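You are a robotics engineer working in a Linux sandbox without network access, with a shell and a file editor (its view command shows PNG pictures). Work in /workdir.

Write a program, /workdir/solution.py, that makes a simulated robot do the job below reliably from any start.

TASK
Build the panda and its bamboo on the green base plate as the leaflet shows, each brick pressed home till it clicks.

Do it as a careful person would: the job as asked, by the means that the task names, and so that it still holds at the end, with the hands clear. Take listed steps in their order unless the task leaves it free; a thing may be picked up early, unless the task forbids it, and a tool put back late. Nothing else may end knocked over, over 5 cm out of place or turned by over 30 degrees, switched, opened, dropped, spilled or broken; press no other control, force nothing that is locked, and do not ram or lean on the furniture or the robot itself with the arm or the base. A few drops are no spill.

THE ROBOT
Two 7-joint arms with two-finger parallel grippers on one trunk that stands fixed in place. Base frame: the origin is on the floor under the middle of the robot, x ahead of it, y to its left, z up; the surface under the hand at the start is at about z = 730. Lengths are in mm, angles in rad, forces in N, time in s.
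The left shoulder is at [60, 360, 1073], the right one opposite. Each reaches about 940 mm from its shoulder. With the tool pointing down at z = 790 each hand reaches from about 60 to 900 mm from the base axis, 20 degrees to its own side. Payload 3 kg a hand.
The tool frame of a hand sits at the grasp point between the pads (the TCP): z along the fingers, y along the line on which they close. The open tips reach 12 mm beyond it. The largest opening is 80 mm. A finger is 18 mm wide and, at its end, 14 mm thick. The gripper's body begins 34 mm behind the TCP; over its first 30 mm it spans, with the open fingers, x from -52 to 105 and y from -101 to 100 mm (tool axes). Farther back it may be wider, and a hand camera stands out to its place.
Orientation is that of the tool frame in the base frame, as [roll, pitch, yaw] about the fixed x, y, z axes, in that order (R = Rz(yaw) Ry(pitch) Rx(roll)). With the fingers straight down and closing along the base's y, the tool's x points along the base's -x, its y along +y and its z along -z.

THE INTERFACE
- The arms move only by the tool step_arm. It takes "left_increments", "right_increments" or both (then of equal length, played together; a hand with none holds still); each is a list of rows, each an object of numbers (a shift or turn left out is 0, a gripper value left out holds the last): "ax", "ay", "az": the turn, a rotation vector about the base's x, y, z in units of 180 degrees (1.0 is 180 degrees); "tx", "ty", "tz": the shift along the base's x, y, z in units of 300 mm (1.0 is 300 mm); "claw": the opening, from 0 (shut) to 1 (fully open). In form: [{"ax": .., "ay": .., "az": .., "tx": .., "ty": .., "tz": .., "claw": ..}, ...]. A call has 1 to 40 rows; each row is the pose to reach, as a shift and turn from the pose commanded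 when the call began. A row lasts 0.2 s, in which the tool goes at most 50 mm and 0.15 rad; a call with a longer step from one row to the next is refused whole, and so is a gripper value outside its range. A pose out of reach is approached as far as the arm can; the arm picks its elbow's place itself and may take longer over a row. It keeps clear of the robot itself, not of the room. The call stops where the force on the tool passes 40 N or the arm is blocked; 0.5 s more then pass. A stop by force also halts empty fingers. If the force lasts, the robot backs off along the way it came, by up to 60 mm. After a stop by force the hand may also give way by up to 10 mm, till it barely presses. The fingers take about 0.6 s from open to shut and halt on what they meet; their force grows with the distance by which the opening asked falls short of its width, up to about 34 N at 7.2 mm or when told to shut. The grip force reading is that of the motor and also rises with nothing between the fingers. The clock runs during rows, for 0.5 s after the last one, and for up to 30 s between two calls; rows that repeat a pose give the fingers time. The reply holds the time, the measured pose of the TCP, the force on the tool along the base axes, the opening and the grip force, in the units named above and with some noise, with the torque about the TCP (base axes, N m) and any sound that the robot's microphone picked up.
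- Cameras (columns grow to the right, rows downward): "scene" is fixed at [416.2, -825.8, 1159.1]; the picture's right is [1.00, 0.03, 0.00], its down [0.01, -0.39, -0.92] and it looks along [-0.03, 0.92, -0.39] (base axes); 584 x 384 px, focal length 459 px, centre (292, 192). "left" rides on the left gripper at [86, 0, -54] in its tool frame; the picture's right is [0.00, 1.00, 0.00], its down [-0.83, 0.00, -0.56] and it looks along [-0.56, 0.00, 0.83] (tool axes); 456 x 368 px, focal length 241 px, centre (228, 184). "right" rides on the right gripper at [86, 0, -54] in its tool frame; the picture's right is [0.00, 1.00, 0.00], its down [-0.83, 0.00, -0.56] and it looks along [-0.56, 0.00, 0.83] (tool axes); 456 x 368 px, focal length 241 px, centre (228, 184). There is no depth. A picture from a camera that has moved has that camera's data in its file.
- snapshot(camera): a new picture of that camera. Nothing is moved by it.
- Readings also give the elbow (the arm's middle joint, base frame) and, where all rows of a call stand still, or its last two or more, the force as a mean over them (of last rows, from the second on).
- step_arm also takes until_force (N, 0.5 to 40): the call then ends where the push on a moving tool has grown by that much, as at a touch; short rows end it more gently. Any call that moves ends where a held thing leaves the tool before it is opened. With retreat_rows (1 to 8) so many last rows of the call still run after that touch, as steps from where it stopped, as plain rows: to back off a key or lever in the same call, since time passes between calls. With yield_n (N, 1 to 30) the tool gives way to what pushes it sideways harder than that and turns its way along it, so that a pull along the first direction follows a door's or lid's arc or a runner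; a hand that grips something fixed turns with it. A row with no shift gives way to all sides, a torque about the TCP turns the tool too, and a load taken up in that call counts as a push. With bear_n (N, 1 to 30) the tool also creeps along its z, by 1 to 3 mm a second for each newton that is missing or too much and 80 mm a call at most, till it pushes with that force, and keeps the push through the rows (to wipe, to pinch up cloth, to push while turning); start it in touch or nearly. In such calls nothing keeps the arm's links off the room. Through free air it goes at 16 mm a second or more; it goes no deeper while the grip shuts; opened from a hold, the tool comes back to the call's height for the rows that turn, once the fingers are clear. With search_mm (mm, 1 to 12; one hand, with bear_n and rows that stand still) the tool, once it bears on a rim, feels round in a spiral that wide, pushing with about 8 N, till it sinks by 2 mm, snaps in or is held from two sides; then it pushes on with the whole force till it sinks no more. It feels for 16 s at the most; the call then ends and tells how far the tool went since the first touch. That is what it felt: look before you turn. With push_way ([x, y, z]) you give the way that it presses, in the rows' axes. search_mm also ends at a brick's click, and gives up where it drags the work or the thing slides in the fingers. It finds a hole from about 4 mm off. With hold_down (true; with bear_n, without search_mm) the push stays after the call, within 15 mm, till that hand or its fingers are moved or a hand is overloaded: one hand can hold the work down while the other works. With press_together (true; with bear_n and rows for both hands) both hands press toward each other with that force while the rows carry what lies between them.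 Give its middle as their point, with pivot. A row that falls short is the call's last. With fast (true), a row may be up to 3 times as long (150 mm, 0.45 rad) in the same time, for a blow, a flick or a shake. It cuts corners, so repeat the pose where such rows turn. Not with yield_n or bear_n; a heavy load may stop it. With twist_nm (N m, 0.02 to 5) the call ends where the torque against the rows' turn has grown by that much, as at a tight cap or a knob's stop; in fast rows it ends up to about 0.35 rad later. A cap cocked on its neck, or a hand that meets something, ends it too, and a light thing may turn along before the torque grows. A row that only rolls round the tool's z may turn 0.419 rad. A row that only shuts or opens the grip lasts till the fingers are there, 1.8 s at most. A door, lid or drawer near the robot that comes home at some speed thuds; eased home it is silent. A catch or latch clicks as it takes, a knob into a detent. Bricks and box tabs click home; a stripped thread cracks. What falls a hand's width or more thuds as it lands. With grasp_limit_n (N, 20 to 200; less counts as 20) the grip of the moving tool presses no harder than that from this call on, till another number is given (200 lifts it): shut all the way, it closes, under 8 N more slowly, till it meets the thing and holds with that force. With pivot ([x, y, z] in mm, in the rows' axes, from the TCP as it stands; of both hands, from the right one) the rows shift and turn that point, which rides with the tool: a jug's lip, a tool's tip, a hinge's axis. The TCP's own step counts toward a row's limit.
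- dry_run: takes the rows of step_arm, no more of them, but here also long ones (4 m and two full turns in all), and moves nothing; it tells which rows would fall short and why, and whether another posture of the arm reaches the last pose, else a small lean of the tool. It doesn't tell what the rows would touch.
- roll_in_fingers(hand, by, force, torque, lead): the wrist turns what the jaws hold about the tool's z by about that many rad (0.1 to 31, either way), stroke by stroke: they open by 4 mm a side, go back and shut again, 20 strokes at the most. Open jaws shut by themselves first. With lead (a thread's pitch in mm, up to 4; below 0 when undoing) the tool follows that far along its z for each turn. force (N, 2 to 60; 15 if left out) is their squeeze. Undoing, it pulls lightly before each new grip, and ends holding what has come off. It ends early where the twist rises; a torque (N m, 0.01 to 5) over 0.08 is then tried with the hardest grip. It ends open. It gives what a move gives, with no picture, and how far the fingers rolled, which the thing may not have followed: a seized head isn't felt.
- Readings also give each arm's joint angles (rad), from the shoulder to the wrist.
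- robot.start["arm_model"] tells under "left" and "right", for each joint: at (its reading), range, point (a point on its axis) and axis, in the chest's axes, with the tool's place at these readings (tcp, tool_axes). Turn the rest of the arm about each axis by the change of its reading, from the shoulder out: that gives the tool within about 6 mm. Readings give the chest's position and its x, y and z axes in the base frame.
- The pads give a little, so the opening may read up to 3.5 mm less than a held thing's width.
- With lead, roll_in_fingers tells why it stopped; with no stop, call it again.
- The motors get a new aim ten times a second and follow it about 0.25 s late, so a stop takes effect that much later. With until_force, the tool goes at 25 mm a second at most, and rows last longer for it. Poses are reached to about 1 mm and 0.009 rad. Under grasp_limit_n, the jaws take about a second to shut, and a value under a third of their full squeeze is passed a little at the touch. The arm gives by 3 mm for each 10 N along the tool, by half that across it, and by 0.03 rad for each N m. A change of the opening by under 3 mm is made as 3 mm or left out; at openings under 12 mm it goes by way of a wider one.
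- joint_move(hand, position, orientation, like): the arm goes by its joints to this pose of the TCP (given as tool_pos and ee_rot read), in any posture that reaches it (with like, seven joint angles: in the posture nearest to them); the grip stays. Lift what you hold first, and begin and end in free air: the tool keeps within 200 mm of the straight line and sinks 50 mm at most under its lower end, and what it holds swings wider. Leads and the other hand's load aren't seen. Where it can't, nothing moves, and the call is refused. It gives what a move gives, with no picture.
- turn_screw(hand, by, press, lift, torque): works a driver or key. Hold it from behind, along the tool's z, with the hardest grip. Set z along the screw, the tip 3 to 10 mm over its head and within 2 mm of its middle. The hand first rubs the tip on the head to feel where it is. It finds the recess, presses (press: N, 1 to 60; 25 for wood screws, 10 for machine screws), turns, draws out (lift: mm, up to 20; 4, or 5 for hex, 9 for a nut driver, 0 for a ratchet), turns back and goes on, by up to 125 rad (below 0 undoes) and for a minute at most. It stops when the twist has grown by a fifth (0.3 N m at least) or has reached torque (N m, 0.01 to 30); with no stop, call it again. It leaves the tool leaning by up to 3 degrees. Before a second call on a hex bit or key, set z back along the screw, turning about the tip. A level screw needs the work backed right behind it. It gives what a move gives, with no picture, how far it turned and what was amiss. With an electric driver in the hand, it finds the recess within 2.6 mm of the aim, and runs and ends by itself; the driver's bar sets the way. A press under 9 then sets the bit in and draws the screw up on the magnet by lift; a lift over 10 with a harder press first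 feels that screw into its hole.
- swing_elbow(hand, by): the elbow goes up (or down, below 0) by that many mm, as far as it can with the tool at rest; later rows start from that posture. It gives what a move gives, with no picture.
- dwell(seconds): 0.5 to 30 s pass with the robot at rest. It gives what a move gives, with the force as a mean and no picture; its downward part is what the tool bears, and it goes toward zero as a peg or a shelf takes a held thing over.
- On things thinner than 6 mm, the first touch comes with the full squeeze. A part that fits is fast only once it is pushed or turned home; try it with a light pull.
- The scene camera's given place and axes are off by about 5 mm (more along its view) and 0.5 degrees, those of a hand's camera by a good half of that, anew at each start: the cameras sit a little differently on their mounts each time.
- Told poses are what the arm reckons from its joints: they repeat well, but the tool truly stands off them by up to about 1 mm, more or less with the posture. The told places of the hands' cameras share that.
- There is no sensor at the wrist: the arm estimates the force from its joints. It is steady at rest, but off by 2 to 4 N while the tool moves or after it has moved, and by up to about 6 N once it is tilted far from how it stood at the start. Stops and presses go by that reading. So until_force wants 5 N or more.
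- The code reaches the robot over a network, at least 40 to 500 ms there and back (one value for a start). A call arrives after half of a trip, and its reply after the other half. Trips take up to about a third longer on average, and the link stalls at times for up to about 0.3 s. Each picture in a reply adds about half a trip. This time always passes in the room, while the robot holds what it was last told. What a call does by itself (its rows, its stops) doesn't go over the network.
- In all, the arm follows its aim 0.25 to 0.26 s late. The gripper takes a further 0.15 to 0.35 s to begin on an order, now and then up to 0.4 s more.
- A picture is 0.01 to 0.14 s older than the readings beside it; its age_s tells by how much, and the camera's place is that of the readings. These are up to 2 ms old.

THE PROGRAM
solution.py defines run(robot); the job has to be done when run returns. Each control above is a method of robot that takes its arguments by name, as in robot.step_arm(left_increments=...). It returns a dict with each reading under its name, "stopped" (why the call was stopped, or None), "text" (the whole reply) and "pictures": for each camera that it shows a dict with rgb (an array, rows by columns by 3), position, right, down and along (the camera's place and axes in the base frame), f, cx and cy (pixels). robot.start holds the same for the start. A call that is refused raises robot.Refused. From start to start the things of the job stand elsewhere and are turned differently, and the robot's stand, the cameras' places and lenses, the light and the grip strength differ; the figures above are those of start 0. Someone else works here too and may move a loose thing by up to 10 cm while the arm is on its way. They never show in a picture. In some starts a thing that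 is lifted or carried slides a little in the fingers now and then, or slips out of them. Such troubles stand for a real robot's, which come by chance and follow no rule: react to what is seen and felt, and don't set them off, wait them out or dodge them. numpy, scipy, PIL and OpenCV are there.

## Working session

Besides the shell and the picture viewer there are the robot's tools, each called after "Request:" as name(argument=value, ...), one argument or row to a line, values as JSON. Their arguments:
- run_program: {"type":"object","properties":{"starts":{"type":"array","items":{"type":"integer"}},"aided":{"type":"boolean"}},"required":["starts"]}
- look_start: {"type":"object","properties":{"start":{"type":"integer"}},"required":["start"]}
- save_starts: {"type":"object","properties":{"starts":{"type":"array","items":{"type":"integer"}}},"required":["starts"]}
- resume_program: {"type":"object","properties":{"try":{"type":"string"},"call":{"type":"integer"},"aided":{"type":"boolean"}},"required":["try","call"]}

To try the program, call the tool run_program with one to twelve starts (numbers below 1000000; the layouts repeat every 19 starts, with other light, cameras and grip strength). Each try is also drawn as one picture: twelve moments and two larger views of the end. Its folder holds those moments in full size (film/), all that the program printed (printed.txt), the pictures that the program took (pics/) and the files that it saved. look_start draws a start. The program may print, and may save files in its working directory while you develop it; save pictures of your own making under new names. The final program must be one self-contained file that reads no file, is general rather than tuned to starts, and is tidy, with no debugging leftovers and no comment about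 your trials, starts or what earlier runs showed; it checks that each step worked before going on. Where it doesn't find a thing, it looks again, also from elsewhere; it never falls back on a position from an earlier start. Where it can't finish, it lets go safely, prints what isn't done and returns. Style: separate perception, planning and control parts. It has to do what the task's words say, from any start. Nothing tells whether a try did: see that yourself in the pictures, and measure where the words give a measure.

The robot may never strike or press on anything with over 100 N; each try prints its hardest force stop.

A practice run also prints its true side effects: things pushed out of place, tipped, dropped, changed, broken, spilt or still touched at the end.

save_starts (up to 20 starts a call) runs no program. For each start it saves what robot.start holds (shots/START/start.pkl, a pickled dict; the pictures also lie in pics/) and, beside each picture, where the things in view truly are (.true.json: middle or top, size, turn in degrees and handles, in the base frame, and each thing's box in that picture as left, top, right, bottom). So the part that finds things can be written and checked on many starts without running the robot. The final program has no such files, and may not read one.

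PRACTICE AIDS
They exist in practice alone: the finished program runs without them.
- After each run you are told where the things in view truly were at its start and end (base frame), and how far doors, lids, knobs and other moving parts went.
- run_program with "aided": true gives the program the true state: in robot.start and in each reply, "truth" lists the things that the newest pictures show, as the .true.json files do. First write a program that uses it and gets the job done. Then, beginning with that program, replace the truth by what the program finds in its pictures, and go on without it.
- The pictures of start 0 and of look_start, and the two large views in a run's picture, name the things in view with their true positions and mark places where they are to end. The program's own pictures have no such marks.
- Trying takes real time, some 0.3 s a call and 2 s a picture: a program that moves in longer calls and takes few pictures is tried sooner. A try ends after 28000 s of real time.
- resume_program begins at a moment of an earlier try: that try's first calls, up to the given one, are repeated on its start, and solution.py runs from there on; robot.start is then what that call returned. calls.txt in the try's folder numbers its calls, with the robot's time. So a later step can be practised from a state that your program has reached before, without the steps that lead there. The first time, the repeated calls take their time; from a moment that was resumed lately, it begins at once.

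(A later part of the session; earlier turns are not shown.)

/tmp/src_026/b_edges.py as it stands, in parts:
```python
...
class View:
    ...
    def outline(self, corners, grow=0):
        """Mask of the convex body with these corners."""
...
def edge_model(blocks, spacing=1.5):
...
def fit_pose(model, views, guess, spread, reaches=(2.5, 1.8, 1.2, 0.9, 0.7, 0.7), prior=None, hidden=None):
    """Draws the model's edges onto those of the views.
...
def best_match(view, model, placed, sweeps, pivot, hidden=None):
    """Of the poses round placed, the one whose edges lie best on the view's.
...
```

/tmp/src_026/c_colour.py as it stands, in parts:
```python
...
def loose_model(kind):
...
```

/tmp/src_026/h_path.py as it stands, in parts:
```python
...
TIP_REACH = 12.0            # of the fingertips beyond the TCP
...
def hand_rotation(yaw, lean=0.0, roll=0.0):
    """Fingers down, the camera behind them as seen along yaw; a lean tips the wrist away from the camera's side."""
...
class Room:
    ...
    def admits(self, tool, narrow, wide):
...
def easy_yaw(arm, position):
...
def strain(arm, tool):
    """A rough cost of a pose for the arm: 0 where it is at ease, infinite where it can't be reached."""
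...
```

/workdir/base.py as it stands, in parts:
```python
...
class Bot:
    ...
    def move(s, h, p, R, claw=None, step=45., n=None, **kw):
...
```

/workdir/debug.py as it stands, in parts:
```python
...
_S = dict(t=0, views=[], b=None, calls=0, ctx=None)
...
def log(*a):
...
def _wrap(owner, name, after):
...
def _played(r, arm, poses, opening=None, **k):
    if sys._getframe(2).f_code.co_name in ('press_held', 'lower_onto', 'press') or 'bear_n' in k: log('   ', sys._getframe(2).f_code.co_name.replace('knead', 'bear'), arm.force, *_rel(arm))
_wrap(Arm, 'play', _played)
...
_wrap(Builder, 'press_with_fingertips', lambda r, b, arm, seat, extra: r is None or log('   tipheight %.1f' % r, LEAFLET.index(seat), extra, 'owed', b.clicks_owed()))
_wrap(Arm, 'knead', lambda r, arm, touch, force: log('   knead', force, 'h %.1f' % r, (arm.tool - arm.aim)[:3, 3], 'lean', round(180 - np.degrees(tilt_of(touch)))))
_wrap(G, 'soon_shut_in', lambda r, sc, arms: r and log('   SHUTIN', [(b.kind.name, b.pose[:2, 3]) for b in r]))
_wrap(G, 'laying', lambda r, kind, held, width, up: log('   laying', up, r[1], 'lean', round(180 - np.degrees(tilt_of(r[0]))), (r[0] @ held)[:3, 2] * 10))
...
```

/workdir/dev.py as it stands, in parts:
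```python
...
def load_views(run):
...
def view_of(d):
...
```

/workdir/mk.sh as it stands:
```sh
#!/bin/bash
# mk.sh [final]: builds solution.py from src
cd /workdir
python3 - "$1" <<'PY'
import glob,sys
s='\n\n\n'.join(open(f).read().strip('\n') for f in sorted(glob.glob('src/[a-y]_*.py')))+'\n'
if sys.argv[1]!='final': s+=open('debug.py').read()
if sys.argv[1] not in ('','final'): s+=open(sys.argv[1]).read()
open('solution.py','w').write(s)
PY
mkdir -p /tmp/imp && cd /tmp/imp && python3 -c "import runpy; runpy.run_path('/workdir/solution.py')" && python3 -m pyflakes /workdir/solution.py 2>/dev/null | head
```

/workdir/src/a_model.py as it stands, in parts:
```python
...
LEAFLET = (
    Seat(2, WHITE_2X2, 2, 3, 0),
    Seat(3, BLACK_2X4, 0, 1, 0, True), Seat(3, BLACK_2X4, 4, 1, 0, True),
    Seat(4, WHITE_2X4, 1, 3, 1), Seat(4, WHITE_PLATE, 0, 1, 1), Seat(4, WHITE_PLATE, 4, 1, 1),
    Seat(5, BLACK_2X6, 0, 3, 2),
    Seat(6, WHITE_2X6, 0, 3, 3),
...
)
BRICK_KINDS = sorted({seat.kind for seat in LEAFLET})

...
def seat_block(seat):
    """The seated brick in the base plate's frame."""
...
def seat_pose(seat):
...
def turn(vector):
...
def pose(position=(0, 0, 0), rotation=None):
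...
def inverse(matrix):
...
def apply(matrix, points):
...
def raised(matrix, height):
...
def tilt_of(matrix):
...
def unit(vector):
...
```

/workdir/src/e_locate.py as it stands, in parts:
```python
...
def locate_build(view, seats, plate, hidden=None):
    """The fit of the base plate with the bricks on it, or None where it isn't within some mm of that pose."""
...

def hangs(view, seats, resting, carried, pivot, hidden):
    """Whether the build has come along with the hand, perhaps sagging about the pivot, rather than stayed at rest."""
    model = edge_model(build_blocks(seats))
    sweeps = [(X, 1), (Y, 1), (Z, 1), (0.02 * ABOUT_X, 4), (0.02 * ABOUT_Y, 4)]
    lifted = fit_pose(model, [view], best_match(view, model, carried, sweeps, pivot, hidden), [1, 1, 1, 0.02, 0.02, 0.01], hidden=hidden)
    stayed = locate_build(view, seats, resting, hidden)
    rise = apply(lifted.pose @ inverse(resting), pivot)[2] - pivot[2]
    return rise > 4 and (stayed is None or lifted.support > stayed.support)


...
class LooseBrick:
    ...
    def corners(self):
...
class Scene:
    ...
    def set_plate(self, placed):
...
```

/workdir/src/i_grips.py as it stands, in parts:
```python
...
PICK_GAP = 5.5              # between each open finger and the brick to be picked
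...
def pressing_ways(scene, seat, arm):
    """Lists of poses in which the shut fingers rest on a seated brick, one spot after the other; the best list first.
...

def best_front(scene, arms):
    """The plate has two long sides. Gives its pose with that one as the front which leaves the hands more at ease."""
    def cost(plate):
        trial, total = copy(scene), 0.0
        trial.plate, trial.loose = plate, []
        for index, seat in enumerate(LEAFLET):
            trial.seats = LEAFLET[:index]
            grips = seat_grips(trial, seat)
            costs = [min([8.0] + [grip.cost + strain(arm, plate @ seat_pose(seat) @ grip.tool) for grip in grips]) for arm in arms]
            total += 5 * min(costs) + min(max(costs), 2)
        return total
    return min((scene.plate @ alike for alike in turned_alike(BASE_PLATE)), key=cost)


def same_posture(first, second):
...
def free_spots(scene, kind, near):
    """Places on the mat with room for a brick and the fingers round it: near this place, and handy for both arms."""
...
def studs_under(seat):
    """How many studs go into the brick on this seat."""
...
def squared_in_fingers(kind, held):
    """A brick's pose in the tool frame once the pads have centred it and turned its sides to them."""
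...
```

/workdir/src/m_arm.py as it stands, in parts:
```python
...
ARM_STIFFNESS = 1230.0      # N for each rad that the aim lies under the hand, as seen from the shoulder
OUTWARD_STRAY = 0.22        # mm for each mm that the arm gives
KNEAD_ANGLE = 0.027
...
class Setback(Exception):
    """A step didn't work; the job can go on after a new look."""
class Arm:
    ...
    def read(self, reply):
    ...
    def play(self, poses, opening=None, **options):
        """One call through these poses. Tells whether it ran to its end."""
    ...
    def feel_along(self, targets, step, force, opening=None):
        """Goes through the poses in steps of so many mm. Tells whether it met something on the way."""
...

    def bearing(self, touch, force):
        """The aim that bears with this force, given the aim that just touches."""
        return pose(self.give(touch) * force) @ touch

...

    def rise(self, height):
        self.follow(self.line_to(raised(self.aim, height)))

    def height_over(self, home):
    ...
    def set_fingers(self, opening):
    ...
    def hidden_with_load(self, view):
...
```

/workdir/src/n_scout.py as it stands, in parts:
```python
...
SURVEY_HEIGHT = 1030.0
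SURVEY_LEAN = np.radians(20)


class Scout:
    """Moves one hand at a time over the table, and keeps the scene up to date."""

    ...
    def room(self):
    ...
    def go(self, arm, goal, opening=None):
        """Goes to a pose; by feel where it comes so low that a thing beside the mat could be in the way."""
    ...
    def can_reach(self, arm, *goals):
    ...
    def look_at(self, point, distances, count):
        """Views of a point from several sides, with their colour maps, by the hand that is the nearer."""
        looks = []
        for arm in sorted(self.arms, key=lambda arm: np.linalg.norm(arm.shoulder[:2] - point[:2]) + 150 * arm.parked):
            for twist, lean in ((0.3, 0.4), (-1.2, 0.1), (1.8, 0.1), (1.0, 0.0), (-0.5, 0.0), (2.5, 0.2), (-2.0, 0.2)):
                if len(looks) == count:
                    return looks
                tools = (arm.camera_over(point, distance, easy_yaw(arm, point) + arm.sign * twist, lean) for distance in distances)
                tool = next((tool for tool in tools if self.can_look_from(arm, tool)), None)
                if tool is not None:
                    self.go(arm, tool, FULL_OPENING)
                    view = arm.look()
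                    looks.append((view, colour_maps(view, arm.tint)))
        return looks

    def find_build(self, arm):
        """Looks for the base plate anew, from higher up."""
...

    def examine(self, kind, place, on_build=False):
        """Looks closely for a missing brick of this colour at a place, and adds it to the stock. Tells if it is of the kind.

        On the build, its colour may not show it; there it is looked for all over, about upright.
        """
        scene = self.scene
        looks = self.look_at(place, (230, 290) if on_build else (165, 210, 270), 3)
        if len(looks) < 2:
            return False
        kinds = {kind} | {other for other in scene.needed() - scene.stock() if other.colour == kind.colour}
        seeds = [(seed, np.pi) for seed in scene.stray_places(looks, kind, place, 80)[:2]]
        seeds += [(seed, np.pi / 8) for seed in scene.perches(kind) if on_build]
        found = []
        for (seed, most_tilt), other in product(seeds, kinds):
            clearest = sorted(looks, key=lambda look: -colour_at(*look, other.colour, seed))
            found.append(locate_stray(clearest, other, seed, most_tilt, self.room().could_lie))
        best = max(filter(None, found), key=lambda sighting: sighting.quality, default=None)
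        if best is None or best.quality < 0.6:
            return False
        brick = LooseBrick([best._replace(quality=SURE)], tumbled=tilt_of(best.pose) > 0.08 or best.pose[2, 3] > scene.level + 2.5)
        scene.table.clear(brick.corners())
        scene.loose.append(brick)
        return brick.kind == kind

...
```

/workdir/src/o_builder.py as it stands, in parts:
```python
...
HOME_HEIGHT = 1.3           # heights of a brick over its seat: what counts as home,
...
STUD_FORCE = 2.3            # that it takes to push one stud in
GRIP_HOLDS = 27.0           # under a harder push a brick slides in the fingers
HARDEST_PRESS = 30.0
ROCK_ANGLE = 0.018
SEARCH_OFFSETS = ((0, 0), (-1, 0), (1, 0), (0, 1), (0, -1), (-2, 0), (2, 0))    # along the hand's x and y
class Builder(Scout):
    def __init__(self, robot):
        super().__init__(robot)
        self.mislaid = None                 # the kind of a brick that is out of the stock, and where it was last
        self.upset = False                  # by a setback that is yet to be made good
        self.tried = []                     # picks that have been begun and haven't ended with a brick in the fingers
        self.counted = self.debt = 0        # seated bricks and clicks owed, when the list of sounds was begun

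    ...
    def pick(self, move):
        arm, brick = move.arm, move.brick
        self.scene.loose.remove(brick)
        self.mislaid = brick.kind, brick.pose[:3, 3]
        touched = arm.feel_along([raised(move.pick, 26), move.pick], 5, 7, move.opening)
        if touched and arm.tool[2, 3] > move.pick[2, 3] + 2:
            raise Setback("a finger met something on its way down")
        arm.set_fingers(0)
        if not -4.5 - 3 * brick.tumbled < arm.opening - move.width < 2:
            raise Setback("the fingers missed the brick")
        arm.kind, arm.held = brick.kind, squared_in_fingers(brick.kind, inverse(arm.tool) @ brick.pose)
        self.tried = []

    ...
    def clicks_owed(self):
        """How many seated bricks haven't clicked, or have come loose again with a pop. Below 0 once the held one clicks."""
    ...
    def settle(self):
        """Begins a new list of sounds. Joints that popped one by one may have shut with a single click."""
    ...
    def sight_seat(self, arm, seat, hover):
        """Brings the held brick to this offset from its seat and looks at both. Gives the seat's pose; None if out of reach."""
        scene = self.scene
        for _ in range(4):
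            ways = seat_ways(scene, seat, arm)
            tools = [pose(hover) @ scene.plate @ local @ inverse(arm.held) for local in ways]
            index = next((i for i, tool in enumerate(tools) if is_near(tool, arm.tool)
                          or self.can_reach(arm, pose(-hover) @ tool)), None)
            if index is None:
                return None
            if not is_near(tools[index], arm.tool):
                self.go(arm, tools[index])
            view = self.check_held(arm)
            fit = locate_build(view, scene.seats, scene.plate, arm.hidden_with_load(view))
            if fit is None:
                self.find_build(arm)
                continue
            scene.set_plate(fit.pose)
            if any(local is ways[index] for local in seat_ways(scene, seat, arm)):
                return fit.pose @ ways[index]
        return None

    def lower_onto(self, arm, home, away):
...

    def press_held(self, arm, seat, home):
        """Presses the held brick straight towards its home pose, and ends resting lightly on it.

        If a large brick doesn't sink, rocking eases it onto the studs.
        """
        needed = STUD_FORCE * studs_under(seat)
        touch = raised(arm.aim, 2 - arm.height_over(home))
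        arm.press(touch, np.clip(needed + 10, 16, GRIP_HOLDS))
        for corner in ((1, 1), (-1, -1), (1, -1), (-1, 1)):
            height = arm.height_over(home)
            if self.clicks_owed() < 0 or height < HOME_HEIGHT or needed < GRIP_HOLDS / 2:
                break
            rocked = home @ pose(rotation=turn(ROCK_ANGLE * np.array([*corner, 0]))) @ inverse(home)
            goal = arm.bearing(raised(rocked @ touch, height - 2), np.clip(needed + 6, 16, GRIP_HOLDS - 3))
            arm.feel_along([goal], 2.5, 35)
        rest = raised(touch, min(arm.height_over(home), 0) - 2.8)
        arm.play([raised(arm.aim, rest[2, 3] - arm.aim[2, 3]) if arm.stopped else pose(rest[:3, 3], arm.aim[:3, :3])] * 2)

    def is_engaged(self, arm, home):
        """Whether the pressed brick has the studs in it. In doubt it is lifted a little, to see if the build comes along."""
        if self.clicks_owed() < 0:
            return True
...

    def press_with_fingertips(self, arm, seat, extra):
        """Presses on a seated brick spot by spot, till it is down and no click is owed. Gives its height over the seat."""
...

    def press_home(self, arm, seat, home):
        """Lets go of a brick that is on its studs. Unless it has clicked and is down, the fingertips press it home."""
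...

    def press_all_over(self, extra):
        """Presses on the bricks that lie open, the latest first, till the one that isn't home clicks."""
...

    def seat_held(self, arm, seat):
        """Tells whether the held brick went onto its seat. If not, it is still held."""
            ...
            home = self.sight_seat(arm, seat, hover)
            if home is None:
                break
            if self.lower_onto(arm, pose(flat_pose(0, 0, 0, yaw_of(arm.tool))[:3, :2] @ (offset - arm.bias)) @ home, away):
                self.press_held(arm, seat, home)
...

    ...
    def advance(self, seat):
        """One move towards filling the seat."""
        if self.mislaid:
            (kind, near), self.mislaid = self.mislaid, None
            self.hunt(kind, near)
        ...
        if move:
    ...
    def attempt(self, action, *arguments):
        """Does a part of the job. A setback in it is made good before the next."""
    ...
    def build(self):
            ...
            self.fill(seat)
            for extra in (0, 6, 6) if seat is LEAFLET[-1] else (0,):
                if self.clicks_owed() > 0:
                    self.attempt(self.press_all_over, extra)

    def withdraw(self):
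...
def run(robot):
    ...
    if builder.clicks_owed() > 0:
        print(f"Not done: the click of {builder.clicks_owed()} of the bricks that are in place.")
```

```bash
cd /workdir && python3 - <<'EOF'
import re
p='src/e_locate.py'; s=open(p).read()
s=s.replace('''def hangs(view, seats''','''def panda_lean(view, seats, plate, hidden=None):
    """How far the panda's top stands off its place, in the base frame. It leans where a joint in it has come open."""
    blocks = [seat_block(seat) for seat in seats if seat in PANDA_BODY]
    if len(blocks) < 2:
        return np.zeros(3)
    foot = seat_pose(PANDA_BODY[0])[:3, 3]
    model = edge_model(tuple(b._replace(x=b.x - foot[0], y=b.y - foot[1], z=b.z - foot[2]) for b in blocks))
    upright = plate @ pose(foot)
    sweeps = [(np.r_[0, 0, 0, 0.01 * plate[:3, 0]], 12), (np.r_[0, 0, 0, 0.01 * plate[:3, 1]], 6), (Z, 1)]
    guess = best_match(view, model, upright, sweeps, upright[:3, 3], hidden)
    fit = fit_pose(model, [view], guess, [0.03, 0.03, 0.1, 0.02, 0.02, 0.003], hidden=hidden)
    return (fit.pose - upright)[:3, 2] * (1, 1, 0) * model.high[:, 2].max() * (fit.support > 0.42)


def hangs(view, seats''')
open(p,'w').write(s)
p='src/a_model.py'; s=open(p).read()
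s=s.replace('''BRICK_KINDS = sorted(''','''PANDA_BODY = tuple(seat for seat in LEAFLET if seat.row == 3 and seat.layer > 0)     # the narrow stack over the legs
BRICK_KINDS = sorted(''')
open(p,'w').write(s)
EOF
cat > lean.py <<'EOF'
from dev import *
import sys
from multiprocessing import Pool
def work(run):
    V=load_views(run); out=[]
    for d in V:
        if d['by']!='check_held' or d['seats']<7: continue
        v=view_of(d); seats=LEAFLET[:d['seats']]
        hid=v.hidden|v.outline(apply(v.tool@v.held,loose_model(v.kind).corners()),grow=3)
        f=locate_build(v,seats,d['plate'],hid)
        if f is None: continue
        t=time.time(); l=panda_lean(v,seats,f.pose,hid)@f.pose[:3,:3]
        out.append((run,d['n'],d['seats'],l[0],l[1],time.time()-t))
        if len(out)>45: break
    return out
runs=[d.split('/')[1] for r in sys.argv[1:] for d in sorted(glob.glob(f'runs/{r}*'))]
with Pool(2) as p: R=sum(p.map(work,runs,1),[])
for s in range(7,19):
    A=np.array([r[3:] for r in R if r[2]==s and not(r[0]=='032_start53' and s==15)]); print(s,len(A),A.mean(0),A.std(0))
for run in runs: print(run,*['%d:%d(%.1f %.1f)'%r[1:5] for r in R if r[0]==run and np.hypot(*r[3:5])>0.6])
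EOF
OMP_NUM_THREADS=1 python3 lean.py 032
```

```text
7 26 [-0.19  0.08  0.01] [0.26 0.16 0.  ]
8 23 [-0.18 -0.    0.03] [0.27 0.07 0.01]
9 17 [-0.04 -0.03  0.03] [0.09 0.05 0.  ]
10 17 [-0.15 -0.07  0.03] [0.43 0.19 0.  ]
11 19 [-0.05 -0.02  0.03] [0.19 0.06 0.  ]
12 16 [-0.   -0.1   0.03] [0.2  0.13 0.  ]
13 24 [0.24 0.07 0.02] [0.29 0.14 0.  ]
14 40 [-0.06 -0.1   0.04] [0.09 0.15 0.  ]
15 22 [ 0.27 -0.06  0.04] [0.66 0.12 0.01]
16 34 [-0.31 -0.28  0.02] [1.88 0.7  0.  ]
17 32 [-0.61 -0.35  0.02] [1.14 0.71 0.  ]
18 22 [-0.85  0.06  0.02] [1.71 0.67 0.  ]
032_start24 67:13(0.7 0.3) 79:16(-1.0 -0.5) 81:17(1.0 -1.0) 82:17(1.1 -1.5) 84:17(-0.8 -0.2) 85:17(-2.7 0.5) 87:17(-0.8 -0.2) 88:17(1.2 -1.5) 90:17(1.3 -0.9) 91:17(-1.0 -0.7) 93:17(-0.9 -0.5) 94:17(0.9 -1.7) 96:17(-0.6 -0.3) 97:17(-0.8 -0.8) 99:17(-2.2 0.7) 100:17(-1.0 -0.8) 103:17(-1.9 -0.1) 105:18(0.5 -1.8) 106:18(-0.8 -0.7) 109:18(0.7 -0.8)
032_start32 34:7(-0.7 0.1) 41:10(0.8 -0.3) 44:11(-0.8 -0.2) 46:12(0.7 -0.2) 49:13(0.7 -0.1) 56:16(-1.2 -0.3) 58:17(0.4 -1.0) 59:17(-1.1 -0.2) 61:17(0.6 -1.1) 62:17(-1.0 -0.2) 64:17(-0.6 0.0) 66:18(1.7 0.5)
032_start43 82:16(-1.2 0.4) 83:16(1.8 -1.1) 85:16(1.3 -0.8) 86:16(1.8 -0.9) 88:16(-0.9 -0.2) 89:16(2.0 -0.6) 91:16(-1.0 -0.3) 92:16(2.1 -0.1) 94:16(-0.6 0.0) 95:16(1.9 -0.8) 97:16(0.7 -1.5) 99:17(0.3 -1.3) 101:18(-0.4 0.6) 102:18(1.3 -0.3) 104:18(-1.5 0.3) 105:18(-1.1 -0.0) 107:18(-1.7 0.3)
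032_start46 63:13(1.1 0.4) 73:15(1.2 -0.1) 74:15(1.8 -0.1) 76:15(1.8 -0.1) 77:15(1.7 -0.1) 79:16(0.7 -0.2) 82:17(-1.2 0.3) 85:17(-1.0 0.1) 87:18(-3.1 0.7) 88:18(-1.1 0.1)
032_start47 58:16(-1.2 -0.0) 59:16(1.5 -1.6) 61:16(-1.4 -0.1) 63:17(-2.4 -0.0) 65:18(0.8 0.7) 66:18(-4.6 0.1)
032_start49
032_start50 44:10(-0.7 0.1) 52:13(0.8 0.2) 58:16(1.6 -0.8) 60:17(-2.7 0.7) 61:17(-1.0 0.4) 63:17(-1.5 1.0) 65:18(0.7 -0.7) 66:18(-0.7 0.0) 68:18(-4.1 1.5)
032_start51 40:7(-0.5 0.4) 47:10(-0.7 -0.3) 71:16(-2.1 0.2) 74:16(-4.0 1.1) 77:16(-4.6 -0.3) 78:16(1.9 0.7) 80:16(-4.2 0.9) 83:16(-4.7 0.9) 85:17(-1.2 0.2) 93:18(-1.7 0.4)
032_start52 58:7(-0.7 0.1) 89:16(0.7 -1.2) 92:16(-0.8 0.2) 95:16(-0.2 -1.5) 97:17(0.7 -1.3) 99:18(-1.6 -0.0)
032_start53 41:10(-0.8 -0.0) 57:15(-0.1 -2.0) 59:15(-0.2 -1.7) 60:15(-0.2 -2.1) 62:15(-0.2 -2.0) 63:15(0.3 -3.4) 65:15(0.2 -3.1) 66:15(-0.1 -5.2) 68:15(0.0 -5.3) 69:15(0.2 -5.9) 71:15(0.0 -5.1) 72:15(-0.0 -6.1) 74:15(0.2 -5.4) 75:15(-0.0 -6.6) 78:15(-0.0 -5.3) 79:15(0.1 -6.7) 81:15(-0.0 -5.9) 82:15(-0.0 -6.6) 84:15(0.0 -5.7) 85:15(-0.1 -7.7) 87:15(-0.0 -7.0) 88:15(-0.1 -7.8) 90:15(-0.2 -6.9) 91:15(-0.3 -8.5) 93:15(-0.3 -7.5) 94:15(-0.3 -9.3) 96:15(-0.3 -8.5) 97:15(-1.0 -12.8) 100:15(-1.8 -3.3) 101:15(0.0 -7.0) 103:15(-0.3 -6.5) 104:15(-0.0 -8.1) 106:15(-0.2 -7.6)
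032_start54 94:17(-1.3 0.3) 96:18(-2.9 0.5)
032_start57 54:10(-0.8 -0.1) 72:16(1.0 -1.4) 74:17(1.0 -0.5) 76:18(1.5 0.4)
```

```bash
cd /workdir && cp -r src /tmp/src_032 && python3 - <<'EOF'
def edit(p,*pairs):
    s=open(p).read()
    for a,b in pairs:
        assert s.count(a)==1,(p,a,s.count(a))
        s=s.replace(a,b)
    open(p,'w').write(s)
s=open('src/m_arm.py').read()
a=s.index('    def bearing(self'); b=s.index('    def rise(self')
s=s[:a]+'''    def load(self, give):
        """The push that the lag of the hand behind its aim stands for."""
        return (self.aim - self.tool)[2, 3] / give[2]

    def knead(self, touch, give, force, shift=(0, 0, 0)):
        """Bears down with the fingertips, shifts them with what is under them, and rocks them so that each stud takes the push.

        Gives the height over touch at which they came to rest. Where they meet nothing, that is 5 mm under it.
        """
        if not self.feel_along([raised(touch, -5)], 2, 5):
            self.rise(14)
            return -5.0
        loaded, tip = pose(0.7 * force * give) @ self.aim, pose((0, 0, TIP_REACH))
        self.play([loaded, *(pose(np.multiply(shift, share)) @ loaded for share in (0, 0.5, 1))])
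        rocked = [self.aim @ tip @ pose(rotation=turn(KNEAD_ANGLE * np.array(corner))) @ inverse(tip)
                  for corner in ((1, 1, 0), (-1, 1, 0), (-1, -1, 0), (1, -1, 0)) for _ in range(2)]
        self.play([self.aim] * 3 + rocked + [self.aim] * 3, bear_n=force, push_way=unit(give).tolist())
        height, eased = self.tool[2, 3] - touch[2, 3], pose(-force * give) @ self.aim
        self.play([pose(force / 2 * give) @ eased, eased, raised(eased, 6), raised(eased, 14)])
        self.aim = pose(-self.load(give) * give) @ self.aim         # as far as it crept while bearing
        return height

'''+s[b:]
s=s.replace('OUTWARD_STRAY = 0.22 ','OUTWARD_STRAY = 0.27 ')
open('src/m_arm.py','w').write(s)

edit('src/i_grips.py',('''def best_front(''','''def slant_of(scene, seat, touch):
    """The sideways shift of aim for each N of a push on the panda's body, so that the push doesn't lever a joint open.

    It makes the push point at the panda's foot and a little behind it; that way the base plate tips before a joint gives.
    """
    if seat not in PANDA_BODY[1:]:
        return np.zeros(3)
    return (apply(scene.plate @ seat_pose(PANDA_BODY[0]), (0, 12, 0)) - touch[:3, 3]) * (1, 1, 0) / 650


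def best_front('''))

edit('src/n_scout.py',
('''            for twist, lean in ((0.3, 0.4), (-1.2, 0.1), (1.8, 0.1), (1.0, 0.0), (-0.5, 0.0), (2.5, 0.2), (-2.0, 0.2)):
''','''            for twist, lean in VIEWPOINTS:
'''),
('''SURVEY_LEAN = np.radians(20)
''','''SURVEY_LEAN = np.radians(20)
# Twists and leans of the hand for looking at a point. The last ones serve close to the shoulder.
VIEWPOINTS = ((0.3, 0.4), (-1.2, 0.1), (1.8, 0.1), (1.0, 0.0), (-0.5, 0.0), (2.5, 0.2), (-2.0, 0.2),
              (-2.3, -0.3), (1.5, 0.4), (-0.2, 0.55), (0.8, 0.7))
'''),
('''    def examine(self''','''    def sight_lean(self):
        """How far the panda's top stands off its place, from a look at it."""
        scene = self.scene
        top = apply(scene.plate @ seat_pose(PANDA_BODY[0]), (0, 0, 80))
        for _ in range(2):
            for view, _ in self.look_at(top, (190, 240), 1):
                fit = locate_build(view, scene.seats, scene.plate)
                if fit:
                    scene.set_plate(fit.pose)
                    return panda_lean(view, scene.seats, fit.pose)
            self.find_build(min(self.arms, key=lambda arm: arm.parked))
        raise Setback("the panda couldn't be made out")

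    def examine(self'''))

s=open('src/o_builder.py').read()
a=s.index('    def press_held(self'); b=s.index('    def is_engaged(self')
s=s[:a]+'''    def press_held(self, arm, seat, home):
        """Presses the held brick straight towards its home pose, and ends resting lightly on it.

        If a large brick doesn't sink, rocking eases it onto the studs.
        """
        needed, give = STUD_FORCE * studs_under(seat), arm.give(home) + slant_of(self.scene, seat, home)
        touch, force = raised(arm.aim, 2 - arm.height_over(home)), np.clip(needed + 10, 16, GRIP_HOLDS)
        arm.feel_along([touch, pose((force + 10) * give) @ touch], 1.6, force)
        for corner in ((1, 1), (-1, -1), (1, -1), (-1, 1)):
            height = arm.height_over(home)
            if self.clicks_owed() < 0 or height < HOME_HEIGHT or needed < GRIP_HOLDS / 2:
                break
            rocked = home @ pose(rotation=turn(ROCK_ANGLE * np.array([*corner, 0]))) @ inverse(home)
            arm.feel_along([pose((force - 3) * give) @ raised(rocked @ touch, height - 2)], 2.5, 35)
        if arm.load(give) > 4:
            arm.play([pose((2 - arm.load(give)) * give) @ arm.aim] * 2)

'''+s[b:]
a=s.index('    def press_with_fingertips(self'); b=s.index('    def press_home(self')
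s=s[:a]+'''    def pressing_spots(self, arm, seat):
        """Poses in which this hand's fingertips can press on a seated brick; none if it is covered or out of reach."""
        return next((tools for tools in islice(pressing_ways(self.scene, seat, arm), 4)
                     if same_posture(tools[0], arm.tool) or self.can_reach(arm, *tools)), ())

    def press_with_fingertips(self, arm, seat, extra):
        """Presses on a seated brick spot by spot, till it is down and no click is owed. Gives its height over the seat."""
        force, height = min(max(STUD_FORCE * studs_under(seat) + 8, LIGHTEST_PRESS) + extra, HARDEST_PRESS), None
        for tool in self.pressing_spots(arm, seat):
            self.go(arm, raised(tool, 10), 0)
            height = arm.knead(tool, arm.give(tool) + slant_of(self.scene, seat, tool), force)
            if self.clicks_owed() <= 0 and height < HOME_HEIGHT:
                break
        return height

'''+s[b:]
a=s.index('    def press_all_over(self'); b=s.index('    def seat_held(self')
s=s[:a]+'''    def press_upright(self, lean):
        """Presses on the raised side of the leaning panda, and takes its top back towards its place."""
        scene, shift = self.scene, -lean * min(1, 5 / np.linalg.norm(lean))
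        body = [seat for seat in scene.seats if seat in PANDA_BODY]
        body.sort(key=lambda seat: (scene.plate @ seat_pose(seat))[:3, 3] @ unit(lean) - 8 * seat.layer)
        for seat, arm in product(body, sorted(self.arms, key=lambda arm: arm.parked)):
            for tool in self.pressing_spots(arm, seat)[:1]:
                self.go(arm, pose(lean) @ raised(tool, 12), 0)
                arm.knead(pose(lean) @ tool, arm.give(tool) + unit(shift) / 30, LIGHTEST_PRESS + 2, shift)
                return

    def straighten(self):
        """Looks whether the panda leans, and sets it upright."""
        for presses_left in range(5, -1, -1):
            lean = self.sight_lean()
            self.leaning = np.linalg.norm(lean) > UPRIGHT_WITHIN
            if not (self.leaning and presses_left):
                return
            self.press_upright(lean)

    def mend(self, extra):
        """Sets the panda upright, then presses on the bricks that lie open, the latest first, till no click is owed."""
        if PANDA_BODY[1] in self.scene.seats:
            self.straighten()
        for seat in reversed(self.scene.seats):
            for arm in sorted(self.arms, key=lambda arm: arm.parked):
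                if self.clicks_owed() <= 0 or self.press_with_fingertips(arm, seat, extra) is not None:
                    break
        self.settle()

'''+s[b:]
open('src/o_builder.py','w').write(s)
edit('src/o_builder.py',
('''HARDEST_PRESS = 30.0
''','''LIGHTEST_PRESS, HARDEST_PRESS = 18.0, 30.0
UPRIGHT_WITHIN = 1.2        # how far the panda's top may seem to stand off its place
'''),
('''        self.tried = []                     # picks''','''        self.leaning = False                # the panda, when it was last looked at
        self.tried = []                     # picks'''),
('''        if not -4.5 - 3 * brick.tumbled < arm.opening - move.width < 2:
            raise Setback("the fingers missed the brick")
        arm.kind, arm.held = brick.kind, squared_in_fingers(brick.kind, inverse(arm.tool) @ brick.pose)
''','''        if not move.width - 4.5 - 3 * brick.tumbled < arm.opening < move.opening - 2 * PICK_GAP + 2:
            raise Setback("the fingers missed the brick")
        arm.kind, arm.held = brick.kind, inverse(arm.tool) @ brick.pose
        if arm.opening < move.width + 1:    # else it is caught askew, by its corners
            arm.held = squared_in_fingers(arm.kind, arm.held)
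'''),
('''        """Brings the held brick to this offset from its seat and looks at both. Gives the seat's pose; None if out of reach."""
''','''        """Brings the held brick to this offset from its seat and looks at both.

        Gives the seat's pose; None if it is out of reach, or if the panda has to be set upright first.
        """
'''),
('''            scene.set_plate(fit.pose)
            if any(''','''            scene.set_plate(fit.pose)
            if seat in PANDA_BODY and not self.leaning:
                lean = panda_lean(view, scene.seats, fit.pose, arm.hidden_with_load(view))
                self.leaning = np.linalg.norm(lean) > UPRIGHT_WITHIN + 0.3
            if any('''),
('''            if home is None:
                break
''','''            if home is None or (self.leaning and any(offset)):
                break
'''),
('''        if self.mislaid:
            (kind, near), self''','''        if self.leaning:
            self.straighten()
        if self.mislaid:
            (kind, near), self'''),
('''            for extra in (0, 6, 6) if seat is LEAFLET[-1] else (0,):
                if self.clicks_owed() > 0:
                    self.attempt(self.press_all_over, extra)
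''','''            if self.clicks_owed() > 0 or seat is LEAFLET[-1]:
                self.attempt(self.mend, 0)
        for _ in range(2):
            if self.clicks_owed() > 0 or self.upset:
                self.attempt(self.mend, 6)
'''),
('''        print(f"Not done: the click of {builder.clicks_owed()} of the bricks that are in place.")''',
'''        print(f"Not done: the click of {builder.clicks_owed()} of the bricks that are in place.")
    if builder.leaning:
        print("Not done: the panda leans.")'''),
)
edit('src/o_builder.py',('''looks at both.

        Gives the seat's pose; None if it is out of reach, or if the panda has to be set upright first.
        """
''','''looks at both. Gives the seat's pose; None if out of reach."""
'''))
edit('debug.py',("lambda r, arm, touch, force: log('   knead', force,","lambda r, arm, touch, give, force, shift=(): log('   knead', force,"),
("'lean', round(180 - np.degrees(tilt_of(touch)))))","'lean', round(180 - np.degrees(tilt_of(touch))), *shift))"),
("_wrap(G, 'soon_shut_in'","_wrap(G, 'panda_lean', lambda r, v, s, p, h=None: (h is None or np.linalg.norm(r) > .7) and log(' #%d LEAN' % v.n, (r @ p[:3, :3])[:2]))\n_wrap(G, 'soon_shut_in'"),
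("('press_held', 'lower_onto', 'press') or 'bear_n' in k: log('   ', sys._getframe(2).f_code.co_name.replace('knead', 'bear')","('press_held', 'lower_onto') or 'bear_n' in k: log('   ', sys._getframe(2).f_code.co_name.replace('knead', 'bear')"))
edit('st',("        elif 'SHUTIN' in l","        elif 'LEAN' in l: out+=' LEAN'+l.split('LEAN ')[1].strip()\n        elif 'SHUTIN' in l"))
EOF
grep -n "bearing(\|\.press(\|press_all_over" src/*.py debug.py; ./mk.sh
```

```text
(no output)
```

```bash
cd /workdir && cat > ed.py <<'EOF'
def edit(p,*pairs):
    s=open(p).read()
    for a,b in pairs:
        assert s.count(a)==1,(p,a,s.count(a))
        s=s.replace(a,b)
    open(p,'w').write(s)
def between(p,a,b,new):
    s=open(p).read(); i=s.index(a); j=s.index(b,i); open(p,'w').write(s[:i]+new+s[j:])
EOF
python3 - <<'EOF'
from ed import *
p='src/o_builder.py'
between(p,'    def straighten(self)','    def mend(self','''    def straighten(self):
        """Looks whether the panda leans, and presses it upright for as long as that helps."""
        before = np.inf
        for _ in range(6):
            lean = self.sight_lean()
            self.leaning = np.linalg.norm(lean) > UPRIGHT_WITHIN
            if not self.leaning or np.linalg.norm(lean) > before - 0.3:
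                return
            self.press_upright(lean)
            before = np.linalg.norm(lean)

''')
edit(p,('''            if seat in PANDA_BODY and not self.leaning:
                lean = panda_lean(view, scene.seats, fit.pose, arm.hidden_with_load(view))
                self.leaning = np.linalg.norm(lean) > UPRIGHT_WITHIN + 0.3
''','''            if seat in PANDA_BODY:
                lean = panda_lean(view, scene.seats, fit.pose, arm.hidden_with_load(view))
                self.leaning = np.linalg.norm(lean) > self.lean_allowed
'''),
('''(self.leaning and any(offset))''','''self.leaning'''),
('''        if self.leaning:
            self.straighten()
''','''        if self.leaning:
            self.straighten()
            self.leaning, self.lean_allowed = False, self.lean_allowed + 0.5
'''),
('''        self.tried = []                     # picks''','''        self.lean_allowed = UPRIGHT_WITHIN + 0.3    # before a brick is set on it; grows, lest a false reading halt the job
        self.tried = []                     # picks'''))
EOF
cat > x_lean.py <<'EOF'

# experiment: leans the panda on purpose, and drops bricks, to practise the recoveries
import random
_rng = None
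_fill2 = Builder.fill
def _push(b, direction, by):
    sc = b.scene; seat = sc.seats[-1]
    for arm in sorted(b.arms, key=lambda a: a.parked):
        for tool in b.pressing_spots(arm, seat)[:1]:
            b.go(arm, raised(tool, 10), 0)
            arm.feel_along([raised(tool, -5)], 2, 5)
            l = pose(9 * arm.give(tool)) @ arm.aim; d = sc.plate[:3, :3] @ direction
            log('PUSH', direction, by)
            arm.play([l] + [pose(d * k) @ l for k in np.linspace(0, by, 5)])
            arm.play([raised(arm.aim, 25)])
            return
def _fill3(b, seat):
    global _rng
    _rng = _rng or random.Random(int(b.scene.plate[0, 3]))
    _fill2(b, seat)
    i = LEAFLET.index(seat)
    if i in (7, 13, 15, 18):
        if i == 18: keep = b.scene.seats; b.scene.seats = keep[:16] + keep[16:]
        if i != 18: b.attempt(_push, b, _rng.choice([np.array([0, -1., 0]), np.array([0, -1., 0]), np.array([1., 0, 0]), np.array([0.7, -.7, 0])]), _rng.choice([4, 6, 8]))
Builder.fill = _fill3
EOF
./mk.sh && echo ok
```

```text
ok
```

```bash
cd /workdir && cat > x_lean.py <<'EOF'

# experiment: leans the panda on purpose, and drops bricks, to practise the recoveries
import random
_X = {}
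_S['patience'] = 600
_fill2 = Builder.fill
def _push(b, direction, by):
    sc = b.scene; seat = sc.seats[-1]
    for arm in sorted(b.arms, key=lambda a: a.parked):
        for tool in b.pressing_spots(arm, seat)[:1]:
            b.go(arm, raised(tool, 10), 0)
            arm.feel_along([raised(tool, -5)], 2, 5)
            l = pose(9 * arm.give(tool)) @ arm.aim; d = sc.plate[:3, :3] @ direction
            log('SETBACK x PUSH', direction, by)
            arm.play([l] + [pose(d * k) @ l for k in np.linspace(0, by, 5)])
            arm.play([raised(arm.aim, 25)])
            return
def _fill3(b, seat):
    if not _X:
        _X['rng'] = random.Random(int(b.scene.plate[0, 3] * 1000))
        _X['drops'] = {_X['rng'].choice([0, 1, 3, 4, 6, 7]), _X['rng'].choice([9, 11, 12, 14, 16, 17, 18])}
        _X['push'] = _X['rng'].choice([7, 13, 13, 14, 15])
    _fill2(b, seat)
    if LEAFLET.index(seat) == _X['push']:
        b.attempt(_push, b, _X['rng'].choice([np.array([0, -1., 0]), np.array([0, -1., 0]), np.array([1., 0, 0]), np.array([0.7, -.7, 0])]), _X['rng'].choice([4, 6, 8]))
Builder.fill = _fill3
_seat_held = Builder.seat_held
def _sh(b, arm, seat):
    i = LEAFLET.index(seat)
    if i in _X['drops']:
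        _X['drops'].remove(i)
        spots = free_spots(b.scene, arm.kind, arm.tool[:3, 3]); spot = spots[min(len(spots) - 1, _X['rng'].randrange(20))]
        h = _X['rng'].choice([60, 90])
        for lean in (1.05, 0.95):
            for tw in (0.8, 0.2, 1.4):
                t = pose(spot + (0, 0, h), hand_rotation(easy_yaw(arm, spot) + arm.sign * tw, lean))
                if strain(arm, t) < np.inf and b.room().admits(t, 0, 80) and b.can_reach(arm, t):
                    b.go(arm, t); arm.kind = arm.held = None; arm.set_fingers(70)
                    raise Setback('xxxxDROP %d %d' % (h, np.degrees(lean)))
    return _seat_held(b, arm, seat)
Builder.seat_held = _sh
EOF
./mk.sh x_lean.py
```

```text
(no output)
```

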